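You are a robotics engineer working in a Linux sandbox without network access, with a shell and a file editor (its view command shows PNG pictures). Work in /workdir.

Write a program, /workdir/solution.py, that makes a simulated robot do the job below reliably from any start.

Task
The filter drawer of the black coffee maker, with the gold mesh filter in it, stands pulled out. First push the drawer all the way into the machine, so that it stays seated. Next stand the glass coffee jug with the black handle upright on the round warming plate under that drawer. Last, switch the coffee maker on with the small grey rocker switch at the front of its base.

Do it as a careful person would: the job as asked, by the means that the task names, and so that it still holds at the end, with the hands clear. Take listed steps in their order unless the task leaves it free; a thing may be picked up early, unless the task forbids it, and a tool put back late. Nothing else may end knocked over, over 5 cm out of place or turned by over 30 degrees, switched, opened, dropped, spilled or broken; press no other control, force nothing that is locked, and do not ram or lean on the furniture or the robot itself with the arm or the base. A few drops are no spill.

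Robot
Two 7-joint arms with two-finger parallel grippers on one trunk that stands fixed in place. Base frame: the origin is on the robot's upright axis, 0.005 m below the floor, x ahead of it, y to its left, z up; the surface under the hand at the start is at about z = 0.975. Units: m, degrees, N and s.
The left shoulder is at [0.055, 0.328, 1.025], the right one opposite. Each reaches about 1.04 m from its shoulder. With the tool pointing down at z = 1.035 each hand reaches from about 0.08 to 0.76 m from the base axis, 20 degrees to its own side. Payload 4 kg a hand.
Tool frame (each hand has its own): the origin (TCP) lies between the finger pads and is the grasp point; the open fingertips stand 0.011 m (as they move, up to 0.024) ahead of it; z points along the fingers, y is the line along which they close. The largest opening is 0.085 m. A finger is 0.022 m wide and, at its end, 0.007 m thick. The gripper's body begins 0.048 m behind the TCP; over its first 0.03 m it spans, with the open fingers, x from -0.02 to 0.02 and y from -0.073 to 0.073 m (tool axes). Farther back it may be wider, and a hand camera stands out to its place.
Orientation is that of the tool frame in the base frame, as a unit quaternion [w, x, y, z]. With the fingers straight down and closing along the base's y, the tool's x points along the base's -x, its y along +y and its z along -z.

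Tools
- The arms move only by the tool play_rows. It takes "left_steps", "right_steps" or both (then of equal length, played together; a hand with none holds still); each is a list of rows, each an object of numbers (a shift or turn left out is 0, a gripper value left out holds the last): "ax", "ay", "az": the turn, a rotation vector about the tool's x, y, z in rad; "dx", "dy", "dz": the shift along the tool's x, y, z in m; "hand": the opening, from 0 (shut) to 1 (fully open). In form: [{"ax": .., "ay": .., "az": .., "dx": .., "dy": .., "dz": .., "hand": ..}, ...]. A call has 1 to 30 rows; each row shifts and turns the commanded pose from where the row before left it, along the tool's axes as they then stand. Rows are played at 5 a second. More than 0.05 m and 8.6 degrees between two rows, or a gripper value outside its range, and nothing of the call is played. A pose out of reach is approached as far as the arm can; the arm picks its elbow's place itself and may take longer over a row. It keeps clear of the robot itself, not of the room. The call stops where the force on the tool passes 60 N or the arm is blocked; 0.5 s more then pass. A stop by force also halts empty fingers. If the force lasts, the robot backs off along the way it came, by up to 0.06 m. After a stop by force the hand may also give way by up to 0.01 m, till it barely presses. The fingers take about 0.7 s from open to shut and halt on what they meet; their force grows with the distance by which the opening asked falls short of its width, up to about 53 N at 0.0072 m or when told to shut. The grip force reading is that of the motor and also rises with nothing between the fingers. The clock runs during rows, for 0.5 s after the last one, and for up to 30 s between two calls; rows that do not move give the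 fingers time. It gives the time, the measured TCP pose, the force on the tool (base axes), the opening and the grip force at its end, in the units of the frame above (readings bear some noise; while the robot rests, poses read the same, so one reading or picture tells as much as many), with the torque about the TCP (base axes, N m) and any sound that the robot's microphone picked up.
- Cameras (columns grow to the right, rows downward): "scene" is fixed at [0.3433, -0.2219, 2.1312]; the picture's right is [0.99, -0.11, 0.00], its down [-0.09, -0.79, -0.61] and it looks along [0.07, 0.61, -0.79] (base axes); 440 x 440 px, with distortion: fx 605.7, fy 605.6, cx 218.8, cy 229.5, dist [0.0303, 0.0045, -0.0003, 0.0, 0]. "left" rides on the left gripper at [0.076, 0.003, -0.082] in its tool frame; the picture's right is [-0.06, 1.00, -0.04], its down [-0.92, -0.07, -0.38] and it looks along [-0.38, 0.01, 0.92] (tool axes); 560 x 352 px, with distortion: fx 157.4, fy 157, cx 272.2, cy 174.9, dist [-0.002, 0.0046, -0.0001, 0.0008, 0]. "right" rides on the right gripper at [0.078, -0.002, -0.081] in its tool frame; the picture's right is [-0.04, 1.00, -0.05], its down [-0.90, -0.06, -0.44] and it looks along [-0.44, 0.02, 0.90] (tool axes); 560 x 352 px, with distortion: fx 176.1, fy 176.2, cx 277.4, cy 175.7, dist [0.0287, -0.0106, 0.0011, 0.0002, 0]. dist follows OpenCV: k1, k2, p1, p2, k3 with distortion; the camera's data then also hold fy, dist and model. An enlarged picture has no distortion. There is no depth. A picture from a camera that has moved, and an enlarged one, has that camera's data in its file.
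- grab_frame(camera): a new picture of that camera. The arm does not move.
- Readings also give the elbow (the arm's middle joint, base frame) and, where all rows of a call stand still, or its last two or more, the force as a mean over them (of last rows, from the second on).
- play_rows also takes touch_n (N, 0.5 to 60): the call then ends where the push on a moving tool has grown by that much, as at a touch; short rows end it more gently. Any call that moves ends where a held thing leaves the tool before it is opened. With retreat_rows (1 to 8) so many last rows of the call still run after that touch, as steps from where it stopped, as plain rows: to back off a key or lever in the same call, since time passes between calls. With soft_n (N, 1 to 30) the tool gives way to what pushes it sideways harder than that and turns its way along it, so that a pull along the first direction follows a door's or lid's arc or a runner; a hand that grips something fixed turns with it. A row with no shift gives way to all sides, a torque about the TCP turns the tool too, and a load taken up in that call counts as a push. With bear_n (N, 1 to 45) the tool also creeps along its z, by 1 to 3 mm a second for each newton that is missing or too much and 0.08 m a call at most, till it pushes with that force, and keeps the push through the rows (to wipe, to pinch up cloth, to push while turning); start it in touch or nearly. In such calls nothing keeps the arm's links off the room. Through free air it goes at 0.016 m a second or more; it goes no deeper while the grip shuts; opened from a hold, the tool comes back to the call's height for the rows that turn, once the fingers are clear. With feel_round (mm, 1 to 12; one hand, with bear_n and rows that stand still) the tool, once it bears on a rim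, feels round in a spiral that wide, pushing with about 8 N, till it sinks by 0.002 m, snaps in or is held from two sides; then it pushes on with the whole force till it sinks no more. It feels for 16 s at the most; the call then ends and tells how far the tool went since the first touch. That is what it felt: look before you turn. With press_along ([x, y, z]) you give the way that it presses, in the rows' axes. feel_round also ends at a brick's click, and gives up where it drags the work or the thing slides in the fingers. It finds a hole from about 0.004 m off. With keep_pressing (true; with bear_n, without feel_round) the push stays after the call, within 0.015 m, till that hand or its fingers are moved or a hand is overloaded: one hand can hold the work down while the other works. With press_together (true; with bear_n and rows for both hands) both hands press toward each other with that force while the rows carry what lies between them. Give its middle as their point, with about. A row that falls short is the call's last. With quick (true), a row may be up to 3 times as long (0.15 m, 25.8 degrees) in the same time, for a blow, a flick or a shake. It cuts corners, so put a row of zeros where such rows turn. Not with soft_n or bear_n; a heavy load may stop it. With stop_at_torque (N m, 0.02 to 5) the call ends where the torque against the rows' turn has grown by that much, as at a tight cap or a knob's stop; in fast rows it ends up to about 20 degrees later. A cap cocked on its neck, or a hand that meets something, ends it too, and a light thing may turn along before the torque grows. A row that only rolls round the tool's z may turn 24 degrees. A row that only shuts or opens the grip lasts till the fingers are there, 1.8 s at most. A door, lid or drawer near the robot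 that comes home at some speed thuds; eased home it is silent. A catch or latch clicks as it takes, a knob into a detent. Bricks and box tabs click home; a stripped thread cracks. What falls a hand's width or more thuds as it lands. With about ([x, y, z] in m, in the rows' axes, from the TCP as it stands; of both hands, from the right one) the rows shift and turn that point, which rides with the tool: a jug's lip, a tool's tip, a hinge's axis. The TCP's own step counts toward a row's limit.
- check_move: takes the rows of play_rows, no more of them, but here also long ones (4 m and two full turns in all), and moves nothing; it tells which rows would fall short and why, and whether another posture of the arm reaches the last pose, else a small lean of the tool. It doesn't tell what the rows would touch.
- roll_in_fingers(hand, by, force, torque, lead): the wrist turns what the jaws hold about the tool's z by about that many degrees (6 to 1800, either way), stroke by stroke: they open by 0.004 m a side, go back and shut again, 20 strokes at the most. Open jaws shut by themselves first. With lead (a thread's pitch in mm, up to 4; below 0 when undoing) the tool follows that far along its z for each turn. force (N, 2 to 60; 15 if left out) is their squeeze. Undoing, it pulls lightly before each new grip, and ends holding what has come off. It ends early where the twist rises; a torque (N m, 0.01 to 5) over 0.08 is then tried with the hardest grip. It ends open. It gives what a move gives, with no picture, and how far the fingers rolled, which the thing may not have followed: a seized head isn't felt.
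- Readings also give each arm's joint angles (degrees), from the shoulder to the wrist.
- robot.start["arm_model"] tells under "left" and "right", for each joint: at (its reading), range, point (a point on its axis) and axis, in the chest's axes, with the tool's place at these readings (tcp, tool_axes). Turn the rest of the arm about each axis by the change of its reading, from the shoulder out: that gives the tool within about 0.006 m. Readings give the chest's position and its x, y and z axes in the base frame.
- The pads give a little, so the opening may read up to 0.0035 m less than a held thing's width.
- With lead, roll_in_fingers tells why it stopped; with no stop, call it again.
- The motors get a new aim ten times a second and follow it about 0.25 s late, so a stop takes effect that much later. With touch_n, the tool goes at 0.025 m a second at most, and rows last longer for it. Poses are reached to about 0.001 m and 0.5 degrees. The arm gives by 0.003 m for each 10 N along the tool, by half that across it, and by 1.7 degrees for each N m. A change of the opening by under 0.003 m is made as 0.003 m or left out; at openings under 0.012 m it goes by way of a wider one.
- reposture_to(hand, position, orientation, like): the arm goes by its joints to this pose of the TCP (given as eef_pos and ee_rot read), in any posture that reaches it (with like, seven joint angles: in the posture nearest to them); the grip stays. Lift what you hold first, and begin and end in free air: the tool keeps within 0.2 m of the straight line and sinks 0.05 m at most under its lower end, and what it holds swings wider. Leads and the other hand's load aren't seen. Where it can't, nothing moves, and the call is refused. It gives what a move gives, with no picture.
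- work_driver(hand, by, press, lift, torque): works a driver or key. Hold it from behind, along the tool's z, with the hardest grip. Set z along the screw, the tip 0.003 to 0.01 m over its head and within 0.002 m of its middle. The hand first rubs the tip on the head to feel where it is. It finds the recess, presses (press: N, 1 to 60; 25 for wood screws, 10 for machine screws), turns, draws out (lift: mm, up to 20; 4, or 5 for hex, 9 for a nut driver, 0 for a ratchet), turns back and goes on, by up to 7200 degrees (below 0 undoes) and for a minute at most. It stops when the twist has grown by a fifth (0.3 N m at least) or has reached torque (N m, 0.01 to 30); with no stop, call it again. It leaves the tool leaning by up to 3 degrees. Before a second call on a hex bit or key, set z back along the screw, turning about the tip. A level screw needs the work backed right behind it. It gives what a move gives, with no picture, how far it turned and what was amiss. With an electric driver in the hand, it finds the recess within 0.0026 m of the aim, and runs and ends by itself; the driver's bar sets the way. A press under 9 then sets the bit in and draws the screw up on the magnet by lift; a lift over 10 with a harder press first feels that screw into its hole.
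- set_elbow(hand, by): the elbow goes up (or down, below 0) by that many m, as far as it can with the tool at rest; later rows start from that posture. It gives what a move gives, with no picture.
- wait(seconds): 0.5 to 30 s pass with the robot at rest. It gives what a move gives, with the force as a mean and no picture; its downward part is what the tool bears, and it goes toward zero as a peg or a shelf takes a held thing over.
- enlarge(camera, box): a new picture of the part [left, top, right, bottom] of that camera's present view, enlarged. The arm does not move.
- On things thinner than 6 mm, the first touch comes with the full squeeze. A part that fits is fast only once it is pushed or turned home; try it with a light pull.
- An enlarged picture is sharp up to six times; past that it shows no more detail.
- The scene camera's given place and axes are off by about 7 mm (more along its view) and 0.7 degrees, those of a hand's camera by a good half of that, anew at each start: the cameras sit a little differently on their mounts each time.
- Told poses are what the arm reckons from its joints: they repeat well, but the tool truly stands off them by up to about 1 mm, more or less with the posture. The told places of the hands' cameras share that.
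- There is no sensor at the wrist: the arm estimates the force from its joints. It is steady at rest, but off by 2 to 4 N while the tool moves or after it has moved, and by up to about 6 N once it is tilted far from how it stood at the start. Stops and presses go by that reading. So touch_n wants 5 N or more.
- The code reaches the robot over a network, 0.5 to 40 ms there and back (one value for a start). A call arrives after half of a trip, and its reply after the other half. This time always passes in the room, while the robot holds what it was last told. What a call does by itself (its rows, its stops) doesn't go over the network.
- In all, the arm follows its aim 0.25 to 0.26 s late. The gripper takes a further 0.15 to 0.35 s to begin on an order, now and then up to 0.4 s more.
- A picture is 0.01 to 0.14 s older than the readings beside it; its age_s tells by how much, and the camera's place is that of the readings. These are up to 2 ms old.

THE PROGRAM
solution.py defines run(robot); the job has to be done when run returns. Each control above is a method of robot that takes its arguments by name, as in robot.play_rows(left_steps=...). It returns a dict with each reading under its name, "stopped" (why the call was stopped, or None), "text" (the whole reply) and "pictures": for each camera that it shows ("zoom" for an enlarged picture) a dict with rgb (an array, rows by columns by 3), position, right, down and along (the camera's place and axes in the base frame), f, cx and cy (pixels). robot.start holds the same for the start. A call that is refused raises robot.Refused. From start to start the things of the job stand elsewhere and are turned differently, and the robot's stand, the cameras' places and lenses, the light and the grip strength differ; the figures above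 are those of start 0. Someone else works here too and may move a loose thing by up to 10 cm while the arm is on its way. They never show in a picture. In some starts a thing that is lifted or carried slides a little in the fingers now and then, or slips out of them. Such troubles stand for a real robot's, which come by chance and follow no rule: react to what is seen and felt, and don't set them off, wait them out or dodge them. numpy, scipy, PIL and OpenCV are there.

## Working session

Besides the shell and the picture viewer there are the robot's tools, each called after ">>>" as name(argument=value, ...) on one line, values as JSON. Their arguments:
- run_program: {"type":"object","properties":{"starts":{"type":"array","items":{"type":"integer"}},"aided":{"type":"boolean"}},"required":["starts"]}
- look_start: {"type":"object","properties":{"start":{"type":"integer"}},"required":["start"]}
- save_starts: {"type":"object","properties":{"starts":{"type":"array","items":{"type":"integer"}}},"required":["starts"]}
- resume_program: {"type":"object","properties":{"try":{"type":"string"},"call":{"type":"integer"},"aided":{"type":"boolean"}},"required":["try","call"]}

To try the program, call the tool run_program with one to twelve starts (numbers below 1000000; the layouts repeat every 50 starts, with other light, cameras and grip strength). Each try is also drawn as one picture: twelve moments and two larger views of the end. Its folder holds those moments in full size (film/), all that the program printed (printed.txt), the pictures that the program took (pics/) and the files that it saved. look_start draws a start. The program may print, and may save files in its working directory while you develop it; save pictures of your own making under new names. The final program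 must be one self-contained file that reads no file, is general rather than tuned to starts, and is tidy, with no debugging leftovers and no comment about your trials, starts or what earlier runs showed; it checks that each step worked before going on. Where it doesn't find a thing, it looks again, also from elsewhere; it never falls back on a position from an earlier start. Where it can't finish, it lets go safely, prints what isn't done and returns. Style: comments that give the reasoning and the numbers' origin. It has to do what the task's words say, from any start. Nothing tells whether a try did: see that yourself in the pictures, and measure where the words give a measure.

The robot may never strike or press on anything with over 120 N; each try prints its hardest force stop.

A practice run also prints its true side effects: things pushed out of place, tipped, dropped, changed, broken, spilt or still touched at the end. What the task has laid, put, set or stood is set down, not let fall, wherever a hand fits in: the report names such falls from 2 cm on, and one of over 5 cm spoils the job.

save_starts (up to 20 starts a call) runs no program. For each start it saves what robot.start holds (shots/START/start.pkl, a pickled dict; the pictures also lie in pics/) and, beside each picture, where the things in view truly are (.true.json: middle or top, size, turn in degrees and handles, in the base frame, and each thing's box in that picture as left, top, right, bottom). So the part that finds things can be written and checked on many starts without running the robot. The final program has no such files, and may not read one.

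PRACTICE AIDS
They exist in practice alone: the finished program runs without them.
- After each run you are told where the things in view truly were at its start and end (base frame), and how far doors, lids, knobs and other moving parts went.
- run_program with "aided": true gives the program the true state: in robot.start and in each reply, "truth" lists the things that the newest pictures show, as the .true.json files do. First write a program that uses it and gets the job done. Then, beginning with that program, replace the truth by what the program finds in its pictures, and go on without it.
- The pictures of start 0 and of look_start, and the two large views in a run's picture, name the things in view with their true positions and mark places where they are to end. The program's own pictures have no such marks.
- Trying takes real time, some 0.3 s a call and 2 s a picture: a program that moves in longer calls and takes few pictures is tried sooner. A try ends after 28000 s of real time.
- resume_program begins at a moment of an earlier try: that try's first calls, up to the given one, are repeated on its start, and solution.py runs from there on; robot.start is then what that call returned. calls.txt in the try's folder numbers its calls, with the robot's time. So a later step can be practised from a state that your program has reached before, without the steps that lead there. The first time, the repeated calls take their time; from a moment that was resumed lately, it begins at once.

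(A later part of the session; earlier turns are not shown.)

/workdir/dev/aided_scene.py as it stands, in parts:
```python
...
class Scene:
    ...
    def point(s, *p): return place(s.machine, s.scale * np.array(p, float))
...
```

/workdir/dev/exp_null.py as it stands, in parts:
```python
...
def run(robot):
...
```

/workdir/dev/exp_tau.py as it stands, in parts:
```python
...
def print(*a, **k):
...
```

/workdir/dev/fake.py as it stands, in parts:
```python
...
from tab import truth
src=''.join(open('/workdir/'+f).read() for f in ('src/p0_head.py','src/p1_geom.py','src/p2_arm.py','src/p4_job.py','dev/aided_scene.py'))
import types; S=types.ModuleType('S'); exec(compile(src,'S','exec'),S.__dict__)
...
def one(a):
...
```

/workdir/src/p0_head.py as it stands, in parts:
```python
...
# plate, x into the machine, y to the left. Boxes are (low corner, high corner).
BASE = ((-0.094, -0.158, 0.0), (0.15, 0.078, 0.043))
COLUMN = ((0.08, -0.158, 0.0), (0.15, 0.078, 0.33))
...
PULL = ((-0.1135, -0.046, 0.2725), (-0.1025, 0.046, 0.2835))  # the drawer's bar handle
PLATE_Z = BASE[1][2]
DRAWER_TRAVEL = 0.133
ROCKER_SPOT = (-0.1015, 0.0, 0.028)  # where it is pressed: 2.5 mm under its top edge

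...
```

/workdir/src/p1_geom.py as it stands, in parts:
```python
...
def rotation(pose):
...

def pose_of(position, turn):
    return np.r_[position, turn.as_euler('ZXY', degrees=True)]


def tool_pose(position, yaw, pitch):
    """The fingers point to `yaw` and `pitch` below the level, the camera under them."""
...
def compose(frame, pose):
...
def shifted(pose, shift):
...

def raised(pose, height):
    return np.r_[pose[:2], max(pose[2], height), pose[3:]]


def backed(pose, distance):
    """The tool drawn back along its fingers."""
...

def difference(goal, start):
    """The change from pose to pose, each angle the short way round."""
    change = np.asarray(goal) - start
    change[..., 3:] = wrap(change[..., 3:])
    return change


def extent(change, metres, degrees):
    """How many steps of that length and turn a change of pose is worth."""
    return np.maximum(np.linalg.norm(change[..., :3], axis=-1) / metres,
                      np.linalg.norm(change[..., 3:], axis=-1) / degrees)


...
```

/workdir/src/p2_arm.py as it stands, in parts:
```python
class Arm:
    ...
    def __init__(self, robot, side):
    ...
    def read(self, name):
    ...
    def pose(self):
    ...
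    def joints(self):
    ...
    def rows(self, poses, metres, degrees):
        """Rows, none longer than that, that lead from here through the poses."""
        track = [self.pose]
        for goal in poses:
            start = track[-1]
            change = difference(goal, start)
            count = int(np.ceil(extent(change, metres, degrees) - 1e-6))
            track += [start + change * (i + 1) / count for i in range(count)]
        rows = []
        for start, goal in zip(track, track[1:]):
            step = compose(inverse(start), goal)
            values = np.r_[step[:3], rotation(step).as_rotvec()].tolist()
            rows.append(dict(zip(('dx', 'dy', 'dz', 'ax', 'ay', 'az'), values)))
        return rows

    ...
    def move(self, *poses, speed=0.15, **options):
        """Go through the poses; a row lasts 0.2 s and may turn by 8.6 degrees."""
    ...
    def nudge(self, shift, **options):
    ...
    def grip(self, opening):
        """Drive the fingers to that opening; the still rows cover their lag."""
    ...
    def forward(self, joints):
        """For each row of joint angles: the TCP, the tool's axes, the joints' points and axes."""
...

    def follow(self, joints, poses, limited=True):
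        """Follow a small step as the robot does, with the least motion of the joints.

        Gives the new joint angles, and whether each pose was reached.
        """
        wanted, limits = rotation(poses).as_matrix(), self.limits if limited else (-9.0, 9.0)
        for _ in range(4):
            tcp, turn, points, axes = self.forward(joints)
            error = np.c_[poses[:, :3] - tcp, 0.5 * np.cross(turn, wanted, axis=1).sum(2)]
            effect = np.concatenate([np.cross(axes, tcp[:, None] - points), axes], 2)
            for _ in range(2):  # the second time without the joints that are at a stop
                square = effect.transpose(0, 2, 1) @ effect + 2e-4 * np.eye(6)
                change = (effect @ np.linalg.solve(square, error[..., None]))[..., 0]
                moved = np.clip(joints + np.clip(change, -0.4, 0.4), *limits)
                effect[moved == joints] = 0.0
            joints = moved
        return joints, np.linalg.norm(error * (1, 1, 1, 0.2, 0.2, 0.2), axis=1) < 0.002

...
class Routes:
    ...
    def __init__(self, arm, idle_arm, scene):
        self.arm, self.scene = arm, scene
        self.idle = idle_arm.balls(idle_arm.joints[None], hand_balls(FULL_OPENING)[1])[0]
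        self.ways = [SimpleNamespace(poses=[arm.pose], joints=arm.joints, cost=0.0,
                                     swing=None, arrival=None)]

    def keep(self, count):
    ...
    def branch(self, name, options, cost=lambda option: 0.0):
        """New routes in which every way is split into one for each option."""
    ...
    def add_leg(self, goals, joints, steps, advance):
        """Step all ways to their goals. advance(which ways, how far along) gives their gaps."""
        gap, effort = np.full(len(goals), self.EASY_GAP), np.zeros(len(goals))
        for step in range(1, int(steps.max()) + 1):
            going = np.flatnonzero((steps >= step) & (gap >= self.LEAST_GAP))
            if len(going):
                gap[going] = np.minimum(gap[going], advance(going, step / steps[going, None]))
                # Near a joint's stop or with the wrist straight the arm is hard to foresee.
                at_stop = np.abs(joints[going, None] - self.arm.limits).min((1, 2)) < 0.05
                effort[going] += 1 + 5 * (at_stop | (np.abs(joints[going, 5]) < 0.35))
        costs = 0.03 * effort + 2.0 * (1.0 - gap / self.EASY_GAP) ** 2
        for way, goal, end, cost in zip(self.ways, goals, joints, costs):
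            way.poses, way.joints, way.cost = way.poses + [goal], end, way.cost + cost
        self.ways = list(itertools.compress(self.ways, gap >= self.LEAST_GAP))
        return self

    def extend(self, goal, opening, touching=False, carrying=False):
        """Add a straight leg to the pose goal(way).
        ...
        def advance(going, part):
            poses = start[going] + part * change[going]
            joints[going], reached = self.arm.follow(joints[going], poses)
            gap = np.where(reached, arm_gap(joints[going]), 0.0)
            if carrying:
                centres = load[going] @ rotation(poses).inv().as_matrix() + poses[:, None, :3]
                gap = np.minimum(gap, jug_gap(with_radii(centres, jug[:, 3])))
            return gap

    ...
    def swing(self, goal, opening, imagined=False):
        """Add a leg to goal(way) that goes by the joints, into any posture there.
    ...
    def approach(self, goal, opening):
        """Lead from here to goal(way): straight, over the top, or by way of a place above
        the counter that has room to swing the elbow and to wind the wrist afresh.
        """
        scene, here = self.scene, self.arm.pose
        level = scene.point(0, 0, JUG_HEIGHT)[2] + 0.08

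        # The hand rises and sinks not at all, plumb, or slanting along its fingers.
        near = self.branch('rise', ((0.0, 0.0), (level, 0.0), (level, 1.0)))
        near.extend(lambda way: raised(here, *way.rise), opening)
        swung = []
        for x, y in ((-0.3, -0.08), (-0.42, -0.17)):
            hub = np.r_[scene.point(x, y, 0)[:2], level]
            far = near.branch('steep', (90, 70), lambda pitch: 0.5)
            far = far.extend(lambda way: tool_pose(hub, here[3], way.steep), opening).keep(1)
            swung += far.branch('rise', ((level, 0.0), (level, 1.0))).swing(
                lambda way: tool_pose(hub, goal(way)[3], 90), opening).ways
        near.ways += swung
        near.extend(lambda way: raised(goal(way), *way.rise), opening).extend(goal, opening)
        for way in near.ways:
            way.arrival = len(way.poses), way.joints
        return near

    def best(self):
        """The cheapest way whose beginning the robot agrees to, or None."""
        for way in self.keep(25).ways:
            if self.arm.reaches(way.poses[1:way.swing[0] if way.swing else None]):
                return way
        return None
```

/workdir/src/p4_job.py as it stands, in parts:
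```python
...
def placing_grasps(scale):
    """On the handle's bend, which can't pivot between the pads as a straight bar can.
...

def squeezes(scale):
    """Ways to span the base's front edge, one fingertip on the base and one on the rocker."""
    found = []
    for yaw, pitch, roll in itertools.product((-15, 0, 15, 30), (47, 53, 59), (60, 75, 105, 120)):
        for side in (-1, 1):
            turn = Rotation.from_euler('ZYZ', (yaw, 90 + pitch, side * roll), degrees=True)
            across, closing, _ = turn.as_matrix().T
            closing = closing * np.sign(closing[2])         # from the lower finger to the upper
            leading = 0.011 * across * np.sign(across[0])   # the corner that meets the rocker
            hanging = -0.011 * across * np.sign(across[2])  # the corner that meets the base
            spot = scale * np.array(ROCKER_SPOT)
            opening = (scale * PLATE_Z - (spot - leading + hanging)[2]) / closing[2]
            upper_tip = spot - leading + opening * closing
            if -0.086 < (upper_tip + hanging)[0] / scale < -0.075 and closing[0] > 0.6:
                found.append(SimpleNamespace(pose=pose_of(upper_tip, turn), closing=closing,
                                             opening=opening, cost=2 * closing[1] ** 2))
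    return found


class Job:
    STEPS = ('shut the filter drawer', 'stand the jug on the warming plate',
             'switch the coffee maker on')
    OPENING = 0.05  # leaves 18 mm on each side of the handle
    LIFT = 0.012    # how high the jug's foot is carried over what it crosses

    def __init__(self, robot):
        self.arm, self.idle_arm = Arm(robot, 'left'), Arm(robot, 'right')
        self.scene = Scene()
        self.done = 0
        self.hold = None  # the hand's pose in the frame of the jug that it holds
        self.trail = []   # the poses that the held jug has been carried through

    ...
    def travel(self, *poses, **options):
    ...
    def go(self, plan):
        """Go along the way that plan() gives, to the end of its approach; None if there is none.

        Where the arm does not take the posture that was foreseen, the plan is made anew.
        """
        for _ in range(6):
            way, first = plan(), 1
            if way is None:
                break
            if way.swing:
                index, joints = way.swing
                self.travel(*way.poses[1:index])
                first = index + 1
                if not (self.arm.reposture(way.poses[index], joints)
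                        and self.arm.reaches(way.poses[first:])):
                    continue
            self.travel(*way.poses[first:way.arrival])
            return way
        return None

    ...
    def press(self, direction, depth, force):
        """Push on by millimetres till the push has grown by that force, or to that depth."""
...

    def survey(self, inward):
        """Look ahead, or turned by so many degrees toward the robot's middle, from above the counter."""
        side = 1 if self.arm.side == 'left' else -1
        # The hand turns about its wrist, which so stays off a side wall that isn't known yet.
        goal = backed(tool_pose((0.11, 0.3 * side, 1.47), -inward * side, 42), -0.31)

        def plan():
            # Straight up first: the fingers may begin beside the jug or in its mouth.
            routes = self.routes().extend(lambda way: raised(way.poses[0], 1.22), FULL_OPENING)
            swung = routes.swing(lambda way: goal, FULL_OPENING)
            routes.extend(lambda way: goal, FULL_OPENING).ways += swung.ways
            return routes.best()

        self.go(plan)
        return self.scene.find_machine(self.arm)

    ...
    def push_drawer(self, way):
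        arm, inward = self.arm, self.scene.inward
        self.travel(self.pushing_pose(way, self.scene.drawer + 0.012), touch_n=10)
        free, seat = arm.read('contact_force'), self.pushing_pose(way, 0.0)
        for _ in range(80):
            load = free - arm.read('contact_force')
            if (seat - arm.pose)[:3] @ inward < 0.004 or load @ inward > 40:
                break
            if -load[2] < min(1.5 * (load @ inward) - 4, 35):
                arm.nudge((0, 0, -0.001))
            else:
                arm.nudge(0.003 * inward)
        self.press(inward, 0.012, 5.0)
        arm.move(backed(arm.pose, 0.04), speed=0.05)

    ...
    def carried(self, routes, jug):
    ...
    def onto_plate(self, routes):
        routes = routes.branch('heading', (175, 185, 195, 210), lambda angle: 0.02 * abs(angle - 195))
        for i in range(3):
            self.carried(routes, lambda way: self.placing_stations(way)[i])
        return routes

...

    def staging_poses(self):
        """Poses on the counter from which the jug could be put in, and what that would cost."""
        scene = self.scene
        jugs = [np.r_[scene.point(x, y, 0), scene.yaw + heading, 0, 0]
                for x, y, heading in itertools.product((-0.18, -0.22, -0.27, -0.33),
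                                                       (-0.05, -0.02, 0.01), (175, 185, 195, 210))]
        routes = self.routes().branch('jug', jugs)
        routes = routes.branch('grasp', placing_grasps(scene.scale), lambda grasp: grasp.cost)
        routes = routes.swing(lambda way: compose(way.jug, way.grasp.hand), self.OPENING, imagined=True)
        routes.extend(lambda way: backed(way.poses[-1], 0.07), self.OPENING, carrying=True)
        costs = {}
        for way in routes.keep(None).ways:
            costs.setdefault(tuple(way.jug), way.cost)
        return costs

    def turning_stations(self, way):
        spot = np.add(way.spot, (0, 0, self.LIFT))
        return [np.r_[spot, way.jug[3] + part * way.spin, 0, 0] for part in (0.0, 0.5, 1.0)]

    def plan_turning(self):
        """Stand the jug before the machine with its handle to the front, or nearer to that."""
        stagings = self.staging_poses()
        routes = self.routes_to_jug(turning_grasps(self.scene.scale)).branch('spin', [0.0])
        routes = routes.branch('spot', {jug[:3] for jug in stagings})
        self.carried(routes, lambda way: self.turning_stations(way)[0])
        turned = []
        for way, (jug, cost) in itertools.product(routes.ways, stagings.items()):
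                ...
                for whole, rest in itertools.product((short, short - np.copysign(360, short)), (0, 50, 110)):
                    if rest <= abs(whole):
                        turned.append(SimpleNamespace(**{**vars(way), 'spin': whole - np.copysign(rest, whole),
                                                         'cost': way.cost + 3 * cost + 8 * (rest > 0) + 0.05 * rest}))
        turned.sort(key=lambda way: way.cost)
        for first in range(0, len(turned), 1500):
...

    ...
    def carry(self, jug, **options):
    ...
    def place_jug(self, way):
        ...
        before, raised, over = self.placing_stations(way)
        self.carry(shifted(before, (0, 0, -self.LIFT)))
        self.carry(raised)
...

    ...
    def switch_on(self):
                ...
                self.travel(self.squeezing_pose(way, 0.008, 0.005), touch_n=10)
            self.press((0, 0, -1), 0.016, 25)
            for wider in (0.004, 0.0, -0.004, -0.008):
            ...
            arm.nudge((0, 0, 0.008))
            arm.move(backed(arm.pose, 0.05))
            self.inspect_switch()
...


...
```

```bash
cd /workdir && python3 - <<'E'
p='src/p1_geom.py'; s=open(p).read()
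s=s.replace('''def raised(pose, height):
    return np.r_[pose[:2], max(pose[2], height), pose[3:]]
''','''def raised(pose, height, slant=0.0):
    """The tool at least that high; with a slant it also draws back as it rises."""
    fingers = rotation(pose).apply((0.0, 0.0, slant))
    return shifted(pose, max(height - pose[2], 0.0) * np.r_[-fingers[:2], 1.0])
''')
open(p,'w').write(s)
p='src/p0_head.py'; s=open(p).read()
s=s.replace("(0.15, 0.078, 0.043))","(0.15, 0.078, 0.041))").replace("PLATE_Z = BASE[1][2]","PLATE_Z = 0.043").replace("0.0, 0.028)  # where it is pressed: 2.5","0.0, 0.027)  # where it is pressed: 3.5")
open(p,'w').write(s)
p='src/p2_arm.py'; s=open(p).read()
s=s.replace("swing=None, arrival=None)]","swing=None, arrival=(None, None))]")
s=s.replace("    def follow(self",'''    def strayed(self, joints):
        """Whether the elbow is 2 cm or more from where those joint angles would put it."""
        elbows = self.forward(np.array([joints, self.joints]))[2][:, 3]
        return np.linalg.norm(elbows[1] - elbows[0]) > 0.02

    def follow(self''')
open(p,'w').write(s)
p='src/p4_job.py'; s=open(p).read()
s=s.replace("""            self.travel(*way.poses[first:way.arrival])
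            return way
""","""            index, joints = way.arrival
            self.travel(*way.poses[first:index])
            if index is None or not self.arm.strayed(joints):
                return way
""")
a=s.index("def squeezes("); b=s.index("class Job:")
s=s[:a]+'''def squeezes(scale):
    """Ways to span the base's front edge, one fingertip on the base and one on the rocker."""
    found, spot = [], scale * np.array(ROCKER_SPOT)
    for yaw, pitch, roll in itertools.product((-15, 0, 15, 30), (41, 47, 53), range(-135, 136, 18)):
        turn = Rotation.from_euler('ZYZ', (yaw, 90 + pitch, roll), degrees=True)
        across, closing, _ = turn.as_matrix().T
        closing = closing * np.sign(closing[2])         # from the lower finger to the upper
        leading = 0.011 * across * np.sign(across[0])   # the corner that meets the rocker
        hanging = -0.011 * across * np.sign(across[2])  # the corner that meets the base
        opening = (scale * BASE[1][2] - (spot - leading + hanging)[2]) / closing[2]
        upper_tip = spot - leading + opening * closing
        if -0.086 < (upper_tip + hanging)[0] / scale < -0.073 and closing[0] > 0.6:
            found.append(SimpleNamespace(pose=pose_of(upper_tip, turn), closing=closing,
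                                         opening=opening, cost=2 * closing[1] ** 2))
    return found


'''+s[b:]
s=s.replace("    def survey(self",'''    def bear_down(self, free, force):
        """Lower or raise the hand till it bears down with that force; `free` was read in free air."""
        for _ in range(20):
            missing = force - (self.arm.read('contact_force') - free)[2]
            # At its stiffest the arm gives by 0.15 mm for each newton.
            if abs(missing) < 3 or not self.arm.nudge((0, 0, -np.clip(2.5e-4 * missing, -0.003, 0.003))):
                break

    def survey(self''')
a=s.index("        for _ in range(80):"); b=s.index("        self.press(inward, 0.012")
s=s[:a]+'''        for _ in range(60):
            push = (free - arm.read('contact_force')) @ inward
            if (seat - arm.pose)[:3] @ inward < 0.004 or push > 40:
                break
            self.bear_down(free, np.clip(1.5 * push, 0, 35))
            arm.nudge(0.003 * inward)
'''+s[b:]
a=s.index("            self.press((0, 0, -1), 0.016, 25)"); b=s.index("            arm.move(backed(arm.pose, 0.05))")
s=s[:a]+'''            free = arm.read('contact_force')
            for wider in (0.004, 0.0, -0.004, -0.008):
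                self.bear_down(free, 28)
                arm.grip(way.squeeze.opening + wider)
                arm.nudge(0.002 * rotation(scene.machine).apply(way.squeeze.closing))
            self.bear_down(free, 0)
'''+s[b:]
a=s.index("    def staging_poses"); b=s.index("    def turning_stations")
s=s[:a]+'''    def staging_poses(self):
        """Poses on the counter from which the jug could be put in, and what that would cost.

        They are found backward: by taking the jug off the plate in thought.
        """
        scene = self.scene

        def jug_at(way, x, y, z, lift=self.LIFT):
            return np.r_[scene.point(x, y, z) + (0, 0, lift), scene.yaw + way.heading, 0, 0]

        routes = self.routes().branch('heading', self.HEADINGS)
        routes = routes.branch('grasp', placing_grasps(scene.scale), lambda grasp: grasp.cost)
        routes = routes.swing(lambda way: compose(jug_at(way, 0, 0, PLATE_Z), way.grasp.hand),
                              self.OPENING, imagined=True)
        self.carried(routes, lambda way: jug_at(way, -0.18, 0, PLATE_Z)).keep(20)
        routes = routes.branch('spot', list(itertools.product((-0.18, -0.22, -0.27, -0.33), (-0.05, -0.02, 0.01))))
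        routes = self.carried(routes.branch('heading', self.HEADINGS), lambda way: jug_at(way, *way.spot, 0))
        routes.extend(lambda way: backed(way.poses[-1], 0.07), self.OPENING, carrying=True)
        costs = {}
        for way in routes.keep(None).ways:
            costs.setdefault(tuple(jug_at(way, *way.spot, 0, 0)), way.cost)
        return costs

'''+s[b:]
s=s.replace("routes.branch('heading', (175, 185, 195, 210), lambda","routes.branch('heading', self.HEADINGS, lambda")
s=s.replace("\n    def __init__(self, robot):","    HEADINGS = (175, 185, 195, 210)  # of the jug's handle on the plate; 180 is straight out\n\n    def __init__(self, robot):")
s=s.replace("""                    if rest <= abs(whole):
                        turned.append(SimpleNamespace(**{**vars(way), 'spin': whole - np.copysign(rest, whole),
                                                         'cost': way.cost + 3 * cost + 8 * (rest > 0) + 0.05 * rest}))
""","""                    spin = whole - np.copysign(rest, whole)
                    if spin * whole >= 0 and extent(np.r_[way.spot - way.jug[:3], spin], 0.02, 15) > 1:
                        total = way.cost + cost + 8 * (rest > 0) + 0.05 * rest
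                        turned.append(SimpleNamespace(**{**vars(way), 'spin': spin, 'cost': total}))
""")
open(p,'w').write(s)
E
cat > dev/fs.sh <<'E'
#!/bin/bash
cd /workdir; OMP_NUM_THREADS=1 timeout 560 python3 dev/fake.py "$@" > /tmp/f.txt
python3 - "$@" <<'P'
import re,sys,collections
L=open('/tmp/f.txt').read().splitlines(); F=collections.defaultdict(list); T=collections.Counter(); rim=0
for n,l in zip(sys.argv[1:],L):
    m=re.search(r'Not done.*\((.*)\)\.',l)
    if m: F[m[1]].append(n)
    t=re.findall(r'\] \((\d+), ',l); T[len(t)]+=1; rim+=any(int(x)<9 for x in t)
print(len(L),'turns',sorted(T.items()),'rim',rim,'max s',max(int(re.search(r'(\d+)s ',l)[1]) for l in L),'SHORT',sum('SHORT' in l for l in L))
for k,v in F.items(): print(k,len(v),*v)
P
E
chmod +x dev/fs.sh; time dev/fs.sh $(seq 0 79)
```

```text
80 turns [(0, 6), (1, 58), (2, 14), (3, 2)] rim 30 max s 5 SHORT 7
the hand has no way to the switch 26 5 6 10 12 16 21 22 23 25 26 28 34 37 40 45 46 50 52 56 61 62 63 68 72 73 74
the hand has no way to take the jug 1 77
real	2m18.780s
user	4m31.363s
sys	0m3.183s
```

```bash
cd /workdir && export OMP_NUM_THREADS=1; grep SHORT /tmp/f.txt | sed 's/way 0 //g' | cut -c1-330 | head -4; python3 dev/why.py plan_switching 5 6 22 25 37 & python3 dev/why.py plan_turning 77; wait; python3 - <<'E'
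import sys; sys.path.insert(0,'/workdir/dev')
from fake import S,np
for q in S.squeezes(0.9): print(S.rotation(q.pose).as_euler('ZYZ',degrees=True).round()-(0,90,0),q.closing.round(2),round(q.opening*1e3),end='; ')
E
```

```text
== 17 jug [-0.2   -0.028] 73  3s -0.208 [15, 1] - 2.1 swing (0.0, 0, 0) | - 5.6  [-0.27 -0.02] (6, 30, 90) 137 210 | 6.4 swing 185 (13, 180, 45) | SHORT [  0.42    0.414   0.976  23.211  -0.    135.   ] [[-77. -11. -65. 145.  -9.  -5. 175.]] | 3.1  (array([ 48., -32., 141.]), array([ 0.63, -0.56,  0.53]), 45) | - 
== 20 jug [-0.222 -0.062] 116  3s -0.208 [15, 1] - 4.4 swing [-0.18 -0.05] (13, 0, 90) 79 195 | 7.4 swing 185 (13, 180, 45) | SHORT [  0.47    0.401   0.984   9.427  -0.    135.   ] [[-82.   1. -70. 139.  10.  -5. 172.]] | 3.1  (array([ 48., -32., 141.]), array([ 0.63, -0.56,  0.53]), 46) | - 
== 24 jug [-0.273 -0.032] -100  3s -0.224 [23, 0] 2.0 swing | - 3.6  [-0.22 -0.02] (12, 0, 90) -50 210 | 8.0 swing 195 (12, 180, 45) | SHORT [  0.417   0.398   0.981  21.927  -0.    135.   ] [[-70. -12. -60. 145. -11.  -3. 175.]] | SHORT [  0.424   0.408   0.978  18.177  -0.    135.   ] [[-66.  -7. -53. 145.   3.  -5. 169.]] | S
== 36 jug [-0.353 -0.028] -56  4s -0.202 [23, 0] - 1.9  [-0.27 -0.02] (13, 0, 90) -94 210 | 6.2 swing 195 (13, 180, 45) | SHORT [  0.453   0.398   0.998  12.709  -0.    135.   ] [[-28.  -5. -20. 140. 100.   2.  76.]] | SHORT [  0.453   0.398   1.011  12.709  -0.    135.   ] [[-29.  -6. -21. 140.  81.   1.  95.]] | 1.4  (array([ 
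77 [-0.216 -0.009] -92 k 1.00 [  0.976  -0.235   0.977 -39.289] [ 46.  42.  52.  17. -21. 104. 145.] [(('reach', (4,)), 593), (('reach', (6,)), 156), ((3, 'knuckle', 'potlid'), 40), (('reach', (7,)), 28), ((3, 'camera', 'potlid'), 20), ((2, 'module', 'potlid'), 11), (('reach', (4, 7)), 6), (('reach', ()), 4), ((2, 'elbow', 'potlid'), 2)]
5 [-0. -0.] -175 k 0.91 [0.632 0.52  0.891 6.34 ] [ -98.  -10.  -73.  116.  -14.   32. -175.] [((2, 'knuckle', 'PULL'), 42), ((3, 'tip', 'JUG'), 27), ((3, 'elbow', 'wall'), 16), ((2, 'tip', 'JUG'), 13), ((2, 'knuckle', 'JUG'), 8), (('reach', ()), 7), ((2, 'camera', 'wall'), 7), ((2, 'wristj', 'wall'), 6), (('reach', (6, 7)), 6)]
6 [ 0. -0.] -165 k 0.88 [0.718 0.481 0.857 5.143] [-18.  10. -16. 111.  32.  30. 134.] [((2, 'elbow', 'wall'), 52), ((2, 'knuckle', 'PULL'), 33), ((3, 'tip', 'JUG'), 27), ((3, 'elbow', 'wall'), 15), ((2, 'wristj', 'wall'), 9), ((2, 'tip', 'JUG'), 8), ((2, 'knuckle', 'JUG'), 4), (('reach', (7,)), 3), ((3, 'camera', 'potlid'), 2)]
22 [ 0. -0.] -165 k 0.92 [ 0.806  0.355  0.892 -3.434] [ -5.  26. -30.  85.  48.  58. 107.] [((2, 'elbow', 'wall'), 170), ((2, 'knuckle', 'PULL'), 31), ((3, 'tip', 'JUG'), 27), ((3, 'elbow', 'wall'), 21), ((2, 'tip', 'JUG'), 9), ((3, 'knuckle', 'JUG'), 1), ((4, 'knuckle', 'JUG'), 1)]
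25 [ 0. -0.] -165 k 0.98 [ 0.727  0.422  0.97  -0.   ] [-115.  -28.  -79.   94.  -39.   58. -160.] [(('reach', (6, 7)), 35), ((2, 'knuckle', 'PULL'), 29), ((3, 'tip', 'JUG'), 20), ((3, 'elbow', 'wall'), 18), ((3, 'wristj', 'wall'), 14), ((2, 'camera', 'wall'), 14), ((2, 'knuckle', 'JUG'), 9), ((2, 'elbow', 'potlid'), 7), ((2, 'tip', 'JUG'), 7)]
37 [0. 0.] -165 k 1.00 [  0.976  -0.235   0.977 -39.289] [  5.  51. -52.  28.  58.  80. 149.] [(('reach', (4,)), 239), (('reach', (6,)), 76), (('reach', (4, 7)), 16), (('reach', (7,)), 5), ((2, 'tip', 'JUG'), 3), ((3, 'tip', 'JUG'), 3)]
[ -15.   41. -135.] [0.63 0.56 0.53] 46; [ -15.   41. -117.] [0.68 0.29 0.67] 30; [-15.  41.  45.] [0.63 0.56 0.53] 46; [-15.  41.  63.] [0.68 0.29 0.67] 30; [ -15.   47. -117.] [0.75 0.27 0.61] 32; [-15.  47.  63.] [0.75 0.27 0.61] 32; [ -15.   53. -117.] [0.8  0.25 0.54] 35; [-15.  53. -99.] [ 0.8  -0.05  0.59] 21; [-15.  53.  63.] [0.8  0.25 0.54] 35; [-15.  53.  81.] [ 0.8  -0.05  0.59] 21; [   0.   53. -117.] [0.71 0.45 0.54] 35; [  0.  53. -99.] [0.79 0.16 0.59] 25; [ -0.  53. -81.] [ 0.79 -0.16  0.59] 25; [ -0.  53. -63.] [ 0.71 -0.45  0.54] 35; [ 0. 53. 63.] [0.71 0.45 0.54] 35; [ 0. 53. 81.] [0.79 0.16 0.59] 25; [ 0. 53. 99.] [ 0.79 -0.16  0.59] 25; [ -0.  53. 117.] [ 0.71 -0.45  0.54] 35; [ 15.  41. -63.] [ 0.68 -0.29  0.67] 30; [ 15.  41. -45.] [ 0.63 -0.56  0.53] 46; [ 15.  41. 117.] [ 0.68 -0.29  0.67] 30; [ 15.  41. 135.] [ 0.63 -0.56  0.53] 46; [ 15.  47. -63.] [ 0.75 -0.27  0.61] 32; [ 15.  47. 117.] [ 0.75 -0.27  0.61] 32; [ 15.  53. -81.] [0.8  0.05 0.59] 21; [ 15.  53. -63.] [ 0.8  -0.25  0.54] 35; [15. 53. 99.] [0.8  0.05 0.59] 21; [ 15.  53. 117.] [ 0.8  -0.25  0.54] 35; [ 30.  47. -63.] [ 0.79 -0.07  0.61] 21; [ 30.  47. 117.] [ 0.79 -0.07  0.61] 21; [ 30.  53. -81.] [0.76 0.26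 0.59] 21; [ 30.  53. -63.] [ 0.84 -0.04  0.54] 23; [30. 53. 99.] [0.76 0.26 0.59] 21; [ 30.  53. 117.] [ 0.84 -0.04  0.54] 23; 
```

```bash
cd /workdir && python3 - <<'E'
p='src/p1_geom.py'; s=open(p).read()
s=s.replace("""    return np.r_[position, turn.as_euler('ZXY', degrees=True)]""","""    return np.concatenate([position, turn.as_euler('ZXY', degrees=True)], -1)""")
a=s.index("def difference"); b=s.index("def extent")
s=s[:a]+'''def difference(goal, start):
    """The change from pose to pose: the shift, and the turn as a rotation vector."""
    turn = (rotation(goal) * rotation(start).inv()).as_rotvec(degrees=True)
    return np.concatenate([goal[..., :3] - start[..., :3], turn], -1)


def changed(pose, change):
    turn = Rotation.from_rotvec(change[..., 3:], degrees=True)
    return pose_of(pose[..., :3] + change[..., :3], turn * rotation(pose))


'''+s[b:]
open(p,'w').write(s)
p='src/p2_arm.py'; s=open(p).read()
s=s.replace("[start + change * (i + 1) / count for i","[changed(start, change * (i + 1) / count) for i")
s=s.replace("poses = start[going] + part * change[going]","poses = changed(start[going], part * change[going])")
s=s.replace("gap = np.where(reached, arm_gap(joints[going]), 0.0)","bent = np.abs(joints[going, 5]) > 0.12  # a straight wrist may whirl round\n            gap = np.where(reached & bent, arm_gap(joints[going]), 0.0)")
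s=s.replace("effort[going] += 1 + 5 *","effort[going] += 1 + 10 *")
a=s.index("        swung = []"); b=s.index("        near.extend(lambda way: raised(goal")
s=s[:a]+'''        swung = []
        for x, y in ((-0.3, -0.06), (-0.42, -0.17)):
            hub = np.r_[scene.point(x, y, 0)[:2], level]
            far = near.branch('hub', [tool_pose(hub, here[3] + turn, pitch)
                                      for turn in (-40, 0, 40) for pitch in (90, 70)])
            far.extend(lambda way: way.hub, opening).keep(1)
            swung += far.branch('rise', ((level, 0.0), (level, 1.0)), lambda rise: 0.5).swing(
                lambda way: tool_pose(hub, goal(way)[3], 90), opening).ways
        near.ways += swung
'''+s[b:]
open(p,'w').write(s)
p='src/p4_job.py'; s=open(p).read()
s=s.replace("self.carry(shifted(before, (0, 0, -self.LIFT)))","self.carry(before)")
s=s.replace("total = way.cost + cost +","total = way.cost + 2 * cost +")
open(p,'w').write(s)
E
grep -n "keep(1)" -B12 -A5 src/p2_arm.py | sed -n 1,30p
```

```text
261-        """
262-        scene, here = self.scene, self.arm.pose
263-        level = scene.point(0, 0, JUG_HEIGHT)[2] + 0.08
264-
265-        # The hand rises and sinks not at all, plumb, or slanting along its fingers.
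266-        near = self.branch('rise', ((0.0, 0.0), (level, 0.0), (level, 1.0)))
267-        near.extend(lambda way: raised(here, *way.rise), opening)
268-        swung = []
269-        for x, y in ((-0.3, -0.06), (-0.42, -0.17)):
270-            hub = np.r_[scene.point(x, y, 0)[:2], level]
271-            far = near.branch('hub', [tool_pose(hub, here[3] + turn, pitch)
272-                                      for turn in (-40, 0, 40) for pitch in (90, 70)])
273:            far.extend(lambda way: way.hub, opening).keep(1)
274-            swung += far.branch('rise', ((level, 0.0), (level, 1.0)), lambda rise: 0.5).swing(
275-                lambda way: tool_pose(hub, goal(way)[3], 90), opening).ways
276-        near.ways += swung
277-        near.extend(lambda way: raised(goal(way), *way.rise), opening).extend(goal, opening)
278-        for way in near.ways:
```

```bash
cd /workdir && python3 - <<'E'
p='src/p2_arm.py'; s=open(p).read()
a=s.index("        # The hand rises and sinks"); b=s.index("    def best(self)")
s=s[:a]+'''        # The hand rises and sinks not at all, plumb, or slanting along its fingers.
        rises = ((0.0, 0.0), (level, 0.0), (level, 1.0))
        routes = self.branch('rise', rises).extend(lambda way: raised(here, *way.rise), opening)
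        for x, y in ((-0.3, -0.06), (-0.42, -0.17)):
            hub = np.r_[scene.point(x, y, 0)[:2], level]
            leads = copy.copy(self).keep(1).branch('rise', rises)
            leads.extend(lambda way: raised(here, *way.rise), opening)
            leads = leads.branch('hub', [tool_pose(hub, here[3] + turn, pitch)
                                         for turn in (-40, 0, 40) for pitch in (90, 70)])
            for lead in leads.extend(lambda way: way.hub, opening).keep(1).ways:
                swung = self.branch('poses', [lead.poses], lambda poses: lead.cost + 0.5)
                swung = swung.branch('joints', [lead.joints])
                swung = swung.swing(lambda way: tool_pose(hub, goal(way)[3], 90), opening)
                routes.ways += swung.branch('rise', rises[1:]).ways
        routes.extend(lambda way: raised(goal(way), *way.rise), opening).extend(goal, opening)
        for way in routes.ways:
            way.arrival = len(way.poses), way.joints
        return routes

'''+s[b:]
open(p,'w').write(s)
E
cat > /tmp/t.py <<'E'
import sys,cProfile,pstats; sys.path.insert(0,'/workdir/dev')
from fake import *
cProfile.run('print(one((5,None)))','/tmp/prof'); pstats.Stats('/tmp/prof').sort_stats('cumtime').print_stats(22)
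E
OMP_NUM_THREADS=1 python3 /tmp/t.py 2>&1 | cut -c1-200 | grep -v '^$'
```

```text
== 5 jug [-0.357 -0.01 ] 119  10s -0.225 [23, 0] - - way 0 4.2  [-0.27 -0.02] (13, 0, 70) 56 175 | way 0 5.5 swing 195 (13, 180, 45) | way 0 2.5 swing (array([ 101.,  -36., -173.]), array([0.79, 0.16,
Tue Jan  5 03:55:28 2027    /tmp/prof
         7086188 function calls (7085072 primitive calls) in 10.069 seconds
   Ordered by: cumulative time
   List reduced from 445 to 22 due to restriction <22>
   ncalls  tottime  percall  cumtime  percall filename:lineno(function)
        1    0.000    0.000   10.069   10.069 {built-in method builtins.exec}
        1    0.000    0.000   10.069   10.069 <string>:1(<module>)
        1    0.000    0.000   10.069   10.069 /workdir/dev/fake.py:49(one)
        1    0.000    0.000   10.067   10.067 S:1034(run)
        1    0.000    0.000   10.067   10.067 S:905(run)
       11    0.002    0.000    9.475    0.861 S:547(go)
       10    0.002    0.000    7.571    0.757 S:442(approach)
      106    0.074    0.001    5.701    0.054 S:375(add_leg)
       93    0.015    0.000    5.541    0.060 S:391(extend)
        1    0.000    0.000    4.895    4.895 S:840(stand_jug)
        5    0.000    0.000    3.997    0.799 S:569(view)
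        5    0.001    0.000    3.885    0.777 S:580(plan)
      426    0.027    0.000    3.756    0.009 S:408(advance)
      815    0.005    0.000    3.703    0.005 S:373(<lambda>)
        1    0.000    0.000    3.668    3.668 S:880(switch_on)
       19    0.011    0.001    3.617    0.190 S:420(swing)
      880    0.200    0.000    3.431    0.004 S:367(<lambda>)
        1    0.012    0.012    3.274    3.274 S:755(plan_turning)
      998    0.237    0.000    3.181    0.003 S:358(gaps)
      890    0.344    0.000    2.340    0.003 S:284(follow)
        3    0.000    0.000    2.285    0.762 S:697(routes_to_jug)
        2    0.000    0.000    2.123    1.062 S:864(inspect_switch)
```

```bash
cd /workdir && wc -l src/* dev/* && cat src/p0_head.py src/p1_geom.py
```

```text
      57 src/p0_head.py
     127 src/p1_geom.py
     289 src/p2_arm.py
     441 src/p4_job.py
     124 dev/aided_scene.py
      68 dev/base0.py
      25 dev/exp_null.py
      37 dev/exp_tau.py
      63 dev/fake.py
       2 dev/fk.sh
      12 dev/fs.sh
      33 dev/kin0.py
      16 dev/lg.py
       9 dev/lv.py
       2 dev/mk_aided.sh
      17 dev/null0.py
      43 dev/null1.py
      17 dev/ortho.py
      13 dev/sheet.py
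   13606 dev/sheet0.png
   13222 dev/sheet1.png
   14195 dev/sheetL0.png
      19 dev/tab.py
       8 dev/tr.py
    1164 dev/v.png
   15969 dev/v1.png
      33 dev/why.py
   59611 total
"""Shut the coffee maker's filter drawer, stand the jug on the plate, switch on.

One hand does the whole job. Its camera finds the machine and the jug by
fitting simple solid models to their outlines (Scene), every move is first
played through on a model of the arm (Routes), and every step is checked by
sight before the next one begins (Job).

A pose is [x, y, z, yaw, bank, tilt] in m and degrees: turns about z, then the
new x, then the new y. The things' shapes were measured in rectified close-up
pictures. They are given at nominal size; the actual scale is fitted.
"""
import copy
import itertools
from types import SimpleNamespace

import cv2
import numpy as np
from scipy.spatial.distance import cdist
from scipy.spatial.transform import Rotation

# The machine's frame: origin on the counter under the middle of the warming
# plate, x into the machine, y to the left. Boxes are (low corner, high corner).
BASE = ((-0.094, -0.158, 0.0), (0.15, 0.078, 0.041))
COLUMN = ((0.08, -0.158, 0.0), (0.15, 0.078, 0.33))
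TANK = ((-0.07, -0.156, 0.043), (0.074, -0.09, 0.245))
HEAD = ((-0.088, -0.158, 0.233), (0.15, 0.078, 0.362))
DRAWER_FRONT = ((-0.083, -0.066, 0.233), (-0.074, 0.066, 0.321))
PULL = ((-0.1135, -0.046, 0.2725), (-0.1025, 0.046, 0.2835))  # the drawer's bar handle
PLATE_Z = 0.043
DRAWER_TRAVEL = 0.133
ROCKER_SPOT = (-0.1015, 0.0, 0.027)  # where it is pressed: 3.5 mm under its top edge

# The kitchen corner round the machine, as zones to keep out of.
KITCHEN = (
    ((-2.0, 0.12, -1.0), (1.0, 1.0, 2.0)),       # side wall
    ((-0.445, -2.0, -1.0), (1.0, 1.0, 0.0)),     # counter
    ((-0.105, -2.0, 0.40), (1.0, 1.0, 2.0)),     # wall cabinet
    ((-0.15, -2.0, 0.40), (1.0, -0.2, 2.0)),     # its handles
    ((-0.42, -2.0, 0.0), (1.0, -0.16, 0.06)),    # drying mat and baking sheets
    ((-0.37, -0.45, 0.0), (-0.09, -0.18, 0.17)),  # pot lid on them
    ((-0.03, -2.0, 0.0), (1.0, -0.16, 0.40)),    # ornaments at the back
    ((-0.26, -2.0, 0.0), (1.0, -0.66, 0.28)),    # glasses and dish rack
)
# Until the machine is found (base frame): all beside the robot's shoulders, and all
# that may stand on a counter at about z = 0.975.
UNSEEN = (((-1.0, 0.45, 0.0), (2.0, 2.0, 3.0)), ((-1.0, -2.0, 0.0), (2.0, -0.45, 3.0)),
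          ((0.2, -2.0, 0.0), (2.0, 2.0, 1.15)))
# Where the jug may stand, and how high it reaches, as long as it isn't found.
JUG_ZONE = ((-0.52, -0.25, 0.0), (0.08, 0.12, 0.15))

# The jug's frame: origin in the middle of its foot, x toward the handle.
JUG_HEIGHT = 0.149
RIM_RADIUS = 0.061
HANDLE = ((0.058, 0.0, 0.137), (0.095, 0.0, 0.137), (0.107, 0.0, 0.125), (0.107, 0.0, 0.041))
HANDLE_RADIUS = 0.007

FULL_OPENING = 0.085


class GiveUp(Exception):
    """The job can't go on; the text says why."""


def wrap(degrees):
    return (np.asarray(degrees) + 180.0) % 360.0 - 180.0


def unit(vectors):
    return vectors / np.linalg.norm(vectors, axis=-1, keepdims=True)


def rotation(pose):
    return Rotation.from_euler('ZXY', np.asarray(pose, float)[..., 3:], degrees=True)


def pose_of(position, turn):
    return np.concatenate([position, turn.as_euler('ZXY', degrees=True)], -1)


def tool_pose(position, yaw, pitch):
    """The fingers point to `yaw` and `pitch` below the level, the camera under them."""
    return np.r_[position, yaw, 0.0, 90.0 + pitch]


def place(frame, points):
    """Points that are given in the frame of a pose, seen from outside it."""
    return np.asarray(points) @ rotation(frame).as_matrix().T + frame[:3]


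def compose(frame, pose):
    return pose_of(place(frame, pose[:3]), rotation(frame) * rotation(pose))


def inverse(pose):
    back = rotation(pose).inv()
    return pose_of(-back.apply(pose[:3]), back)


def shifted(pose, shift):
    return np.r_[pose[:3] + shift, pose[3:]]


def raised(pose, height, slant=0.0):
    """The tool at least that high; with a slant it also draws back as it rises."""
    fingers = rotation(pose).apply((0.0, 0.0, slant))
    return shifted(pose, max(height - pose[2], 0.0) * np.r_[-fingers[:2], 1.0])


def backed(pose, distance):
    """The tool drawn back along its fingers."""
    return np.r_[place(pose, (0.0, 0.0, -distance)), pose[3:]]


def difference(goal, start):
    """The change from pose to pose: the shift, and the turn as a rotation vector."""
    turn = (rotation(goal) * rotation(start).inv()).as_rotvec(degrees=True)
    return np.concatenate([goal[..., :3] - start[..., :3], turn], -1)


def changed(pose, change):
    turn = Rotation.from_rotvec(change[..., 3:], degrees=True)
    return pose_of(pose[..., :3] + change[..., :3], turn * rotation(pose))


def extent(change, metres, degrees):
    """How many steps of that length and turn a change of pose is worth."""
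    return np.maximum(np.linalg.norm(change[..., :3], axis=-1) / metres,
                      np.linalg.norm(change[..., 3:], axis=-1) / degrees)


def with_radii(centres, radii):
    """Balls: (x, y, z, radius)."""
    return np.concatenate([centres, np.broadcast_to(radii, centres.shape[:-1])[..., None]], -1)


def beads(start, end, radius, count):
    return with_radii(np.linspace(start, end, count), radius)


def ring(radius, height, count):
    angles = np.linspace(0.0, 2.0 * np.pi, count, endpoint=False)
    return np.c_[radius * np.cos(angles), radius * np.sin(angles), np.full(count, height)]


def box_gaps(balls, boxes):
    """The distance of each ball from each box; below 0 where they overlap."""
    beyond = [np.maximum(boxes[:, 0, i] - balls[..., i, None], balls[..., i, None] - boxes[:, 1, i])
              for i in range(3)]
    outside = np.sqrt(sum(np.maximum(b, 0.0) ** 2 for b in beyond))
    return outside + np.minimum(np.maximum.reduce(beyond), 0.0) - balls[..., 3:]


def ball_gaps(balls, others):
    apart = cdist(balls[..., :3].reshape(-1, 3), others[:, :3])
    return apart.reshape(*balls.shape[:-1], -1) - balls[..., 3:] - others[:, 3]


def tip_reach(opening):
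    """How far the fingertips stand ahead of the TCP: they swing on 57.5 mm links."""
    return np.sqrt(0.0575 ** 2 - (opening / 2 - 0.0057) ** 2) - 0.033


def hand_balls(opening):
    """The hand as balls in the tool frame: those of the fingertips, and the rest."""
    tip, tips = tip_reach(opening), []
    rest = [beads((0, 0, -0.088), (0, 0, -0.15), 0.04, 3),                     # body
            beads((0, 0, -0.19), (0, 0, -0.27), 0.05, 3),                      # wrist
            beads((0.055, 0, -0.11), (0.082, 0, -0.102), 0.028, 2),            # camera
            beads((0.06, -0.025, -0.155), (0.06, 0.025, -0.155), 0.028, 2),    # wrist module
            beads((-0.036, 0, -0.095), (-0.036, 0, -0.11), 0.025, 2)]          # plug
    for side in (-1, 1):
        pad, knuckle = side * (opening / 2 + 0.004), side * (opening / 2 + 0.012)
        tips += [beads((x, pad, tip - 0.004), (x, pad, tip - 0.028), 0.006, 3)
                 for x in (-0.006, 0.006)]
        rest.append(beads((0, knuckle, tip - 0.054), (0, side * 0.05, -0.078), 0.021, 3))
    return np.concatenate(tips), np.concatenate(rest)


def jug_balls(scale):
    """The jug as balls in its own frame; the foot, which touches down, is left out."""
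    return scale * np.r_[with_radii(ring(0.03, 0.06, 8), 0.038),
                         with_radii(ring(0.053, 0.141, 20), 0.009),
                         beads(HANDLE[0], HANDLE[1], 0.008, 3),
                         beads(HANDLE[2], (0.107, 0.0, 0.052), 0.008, 6)]
```

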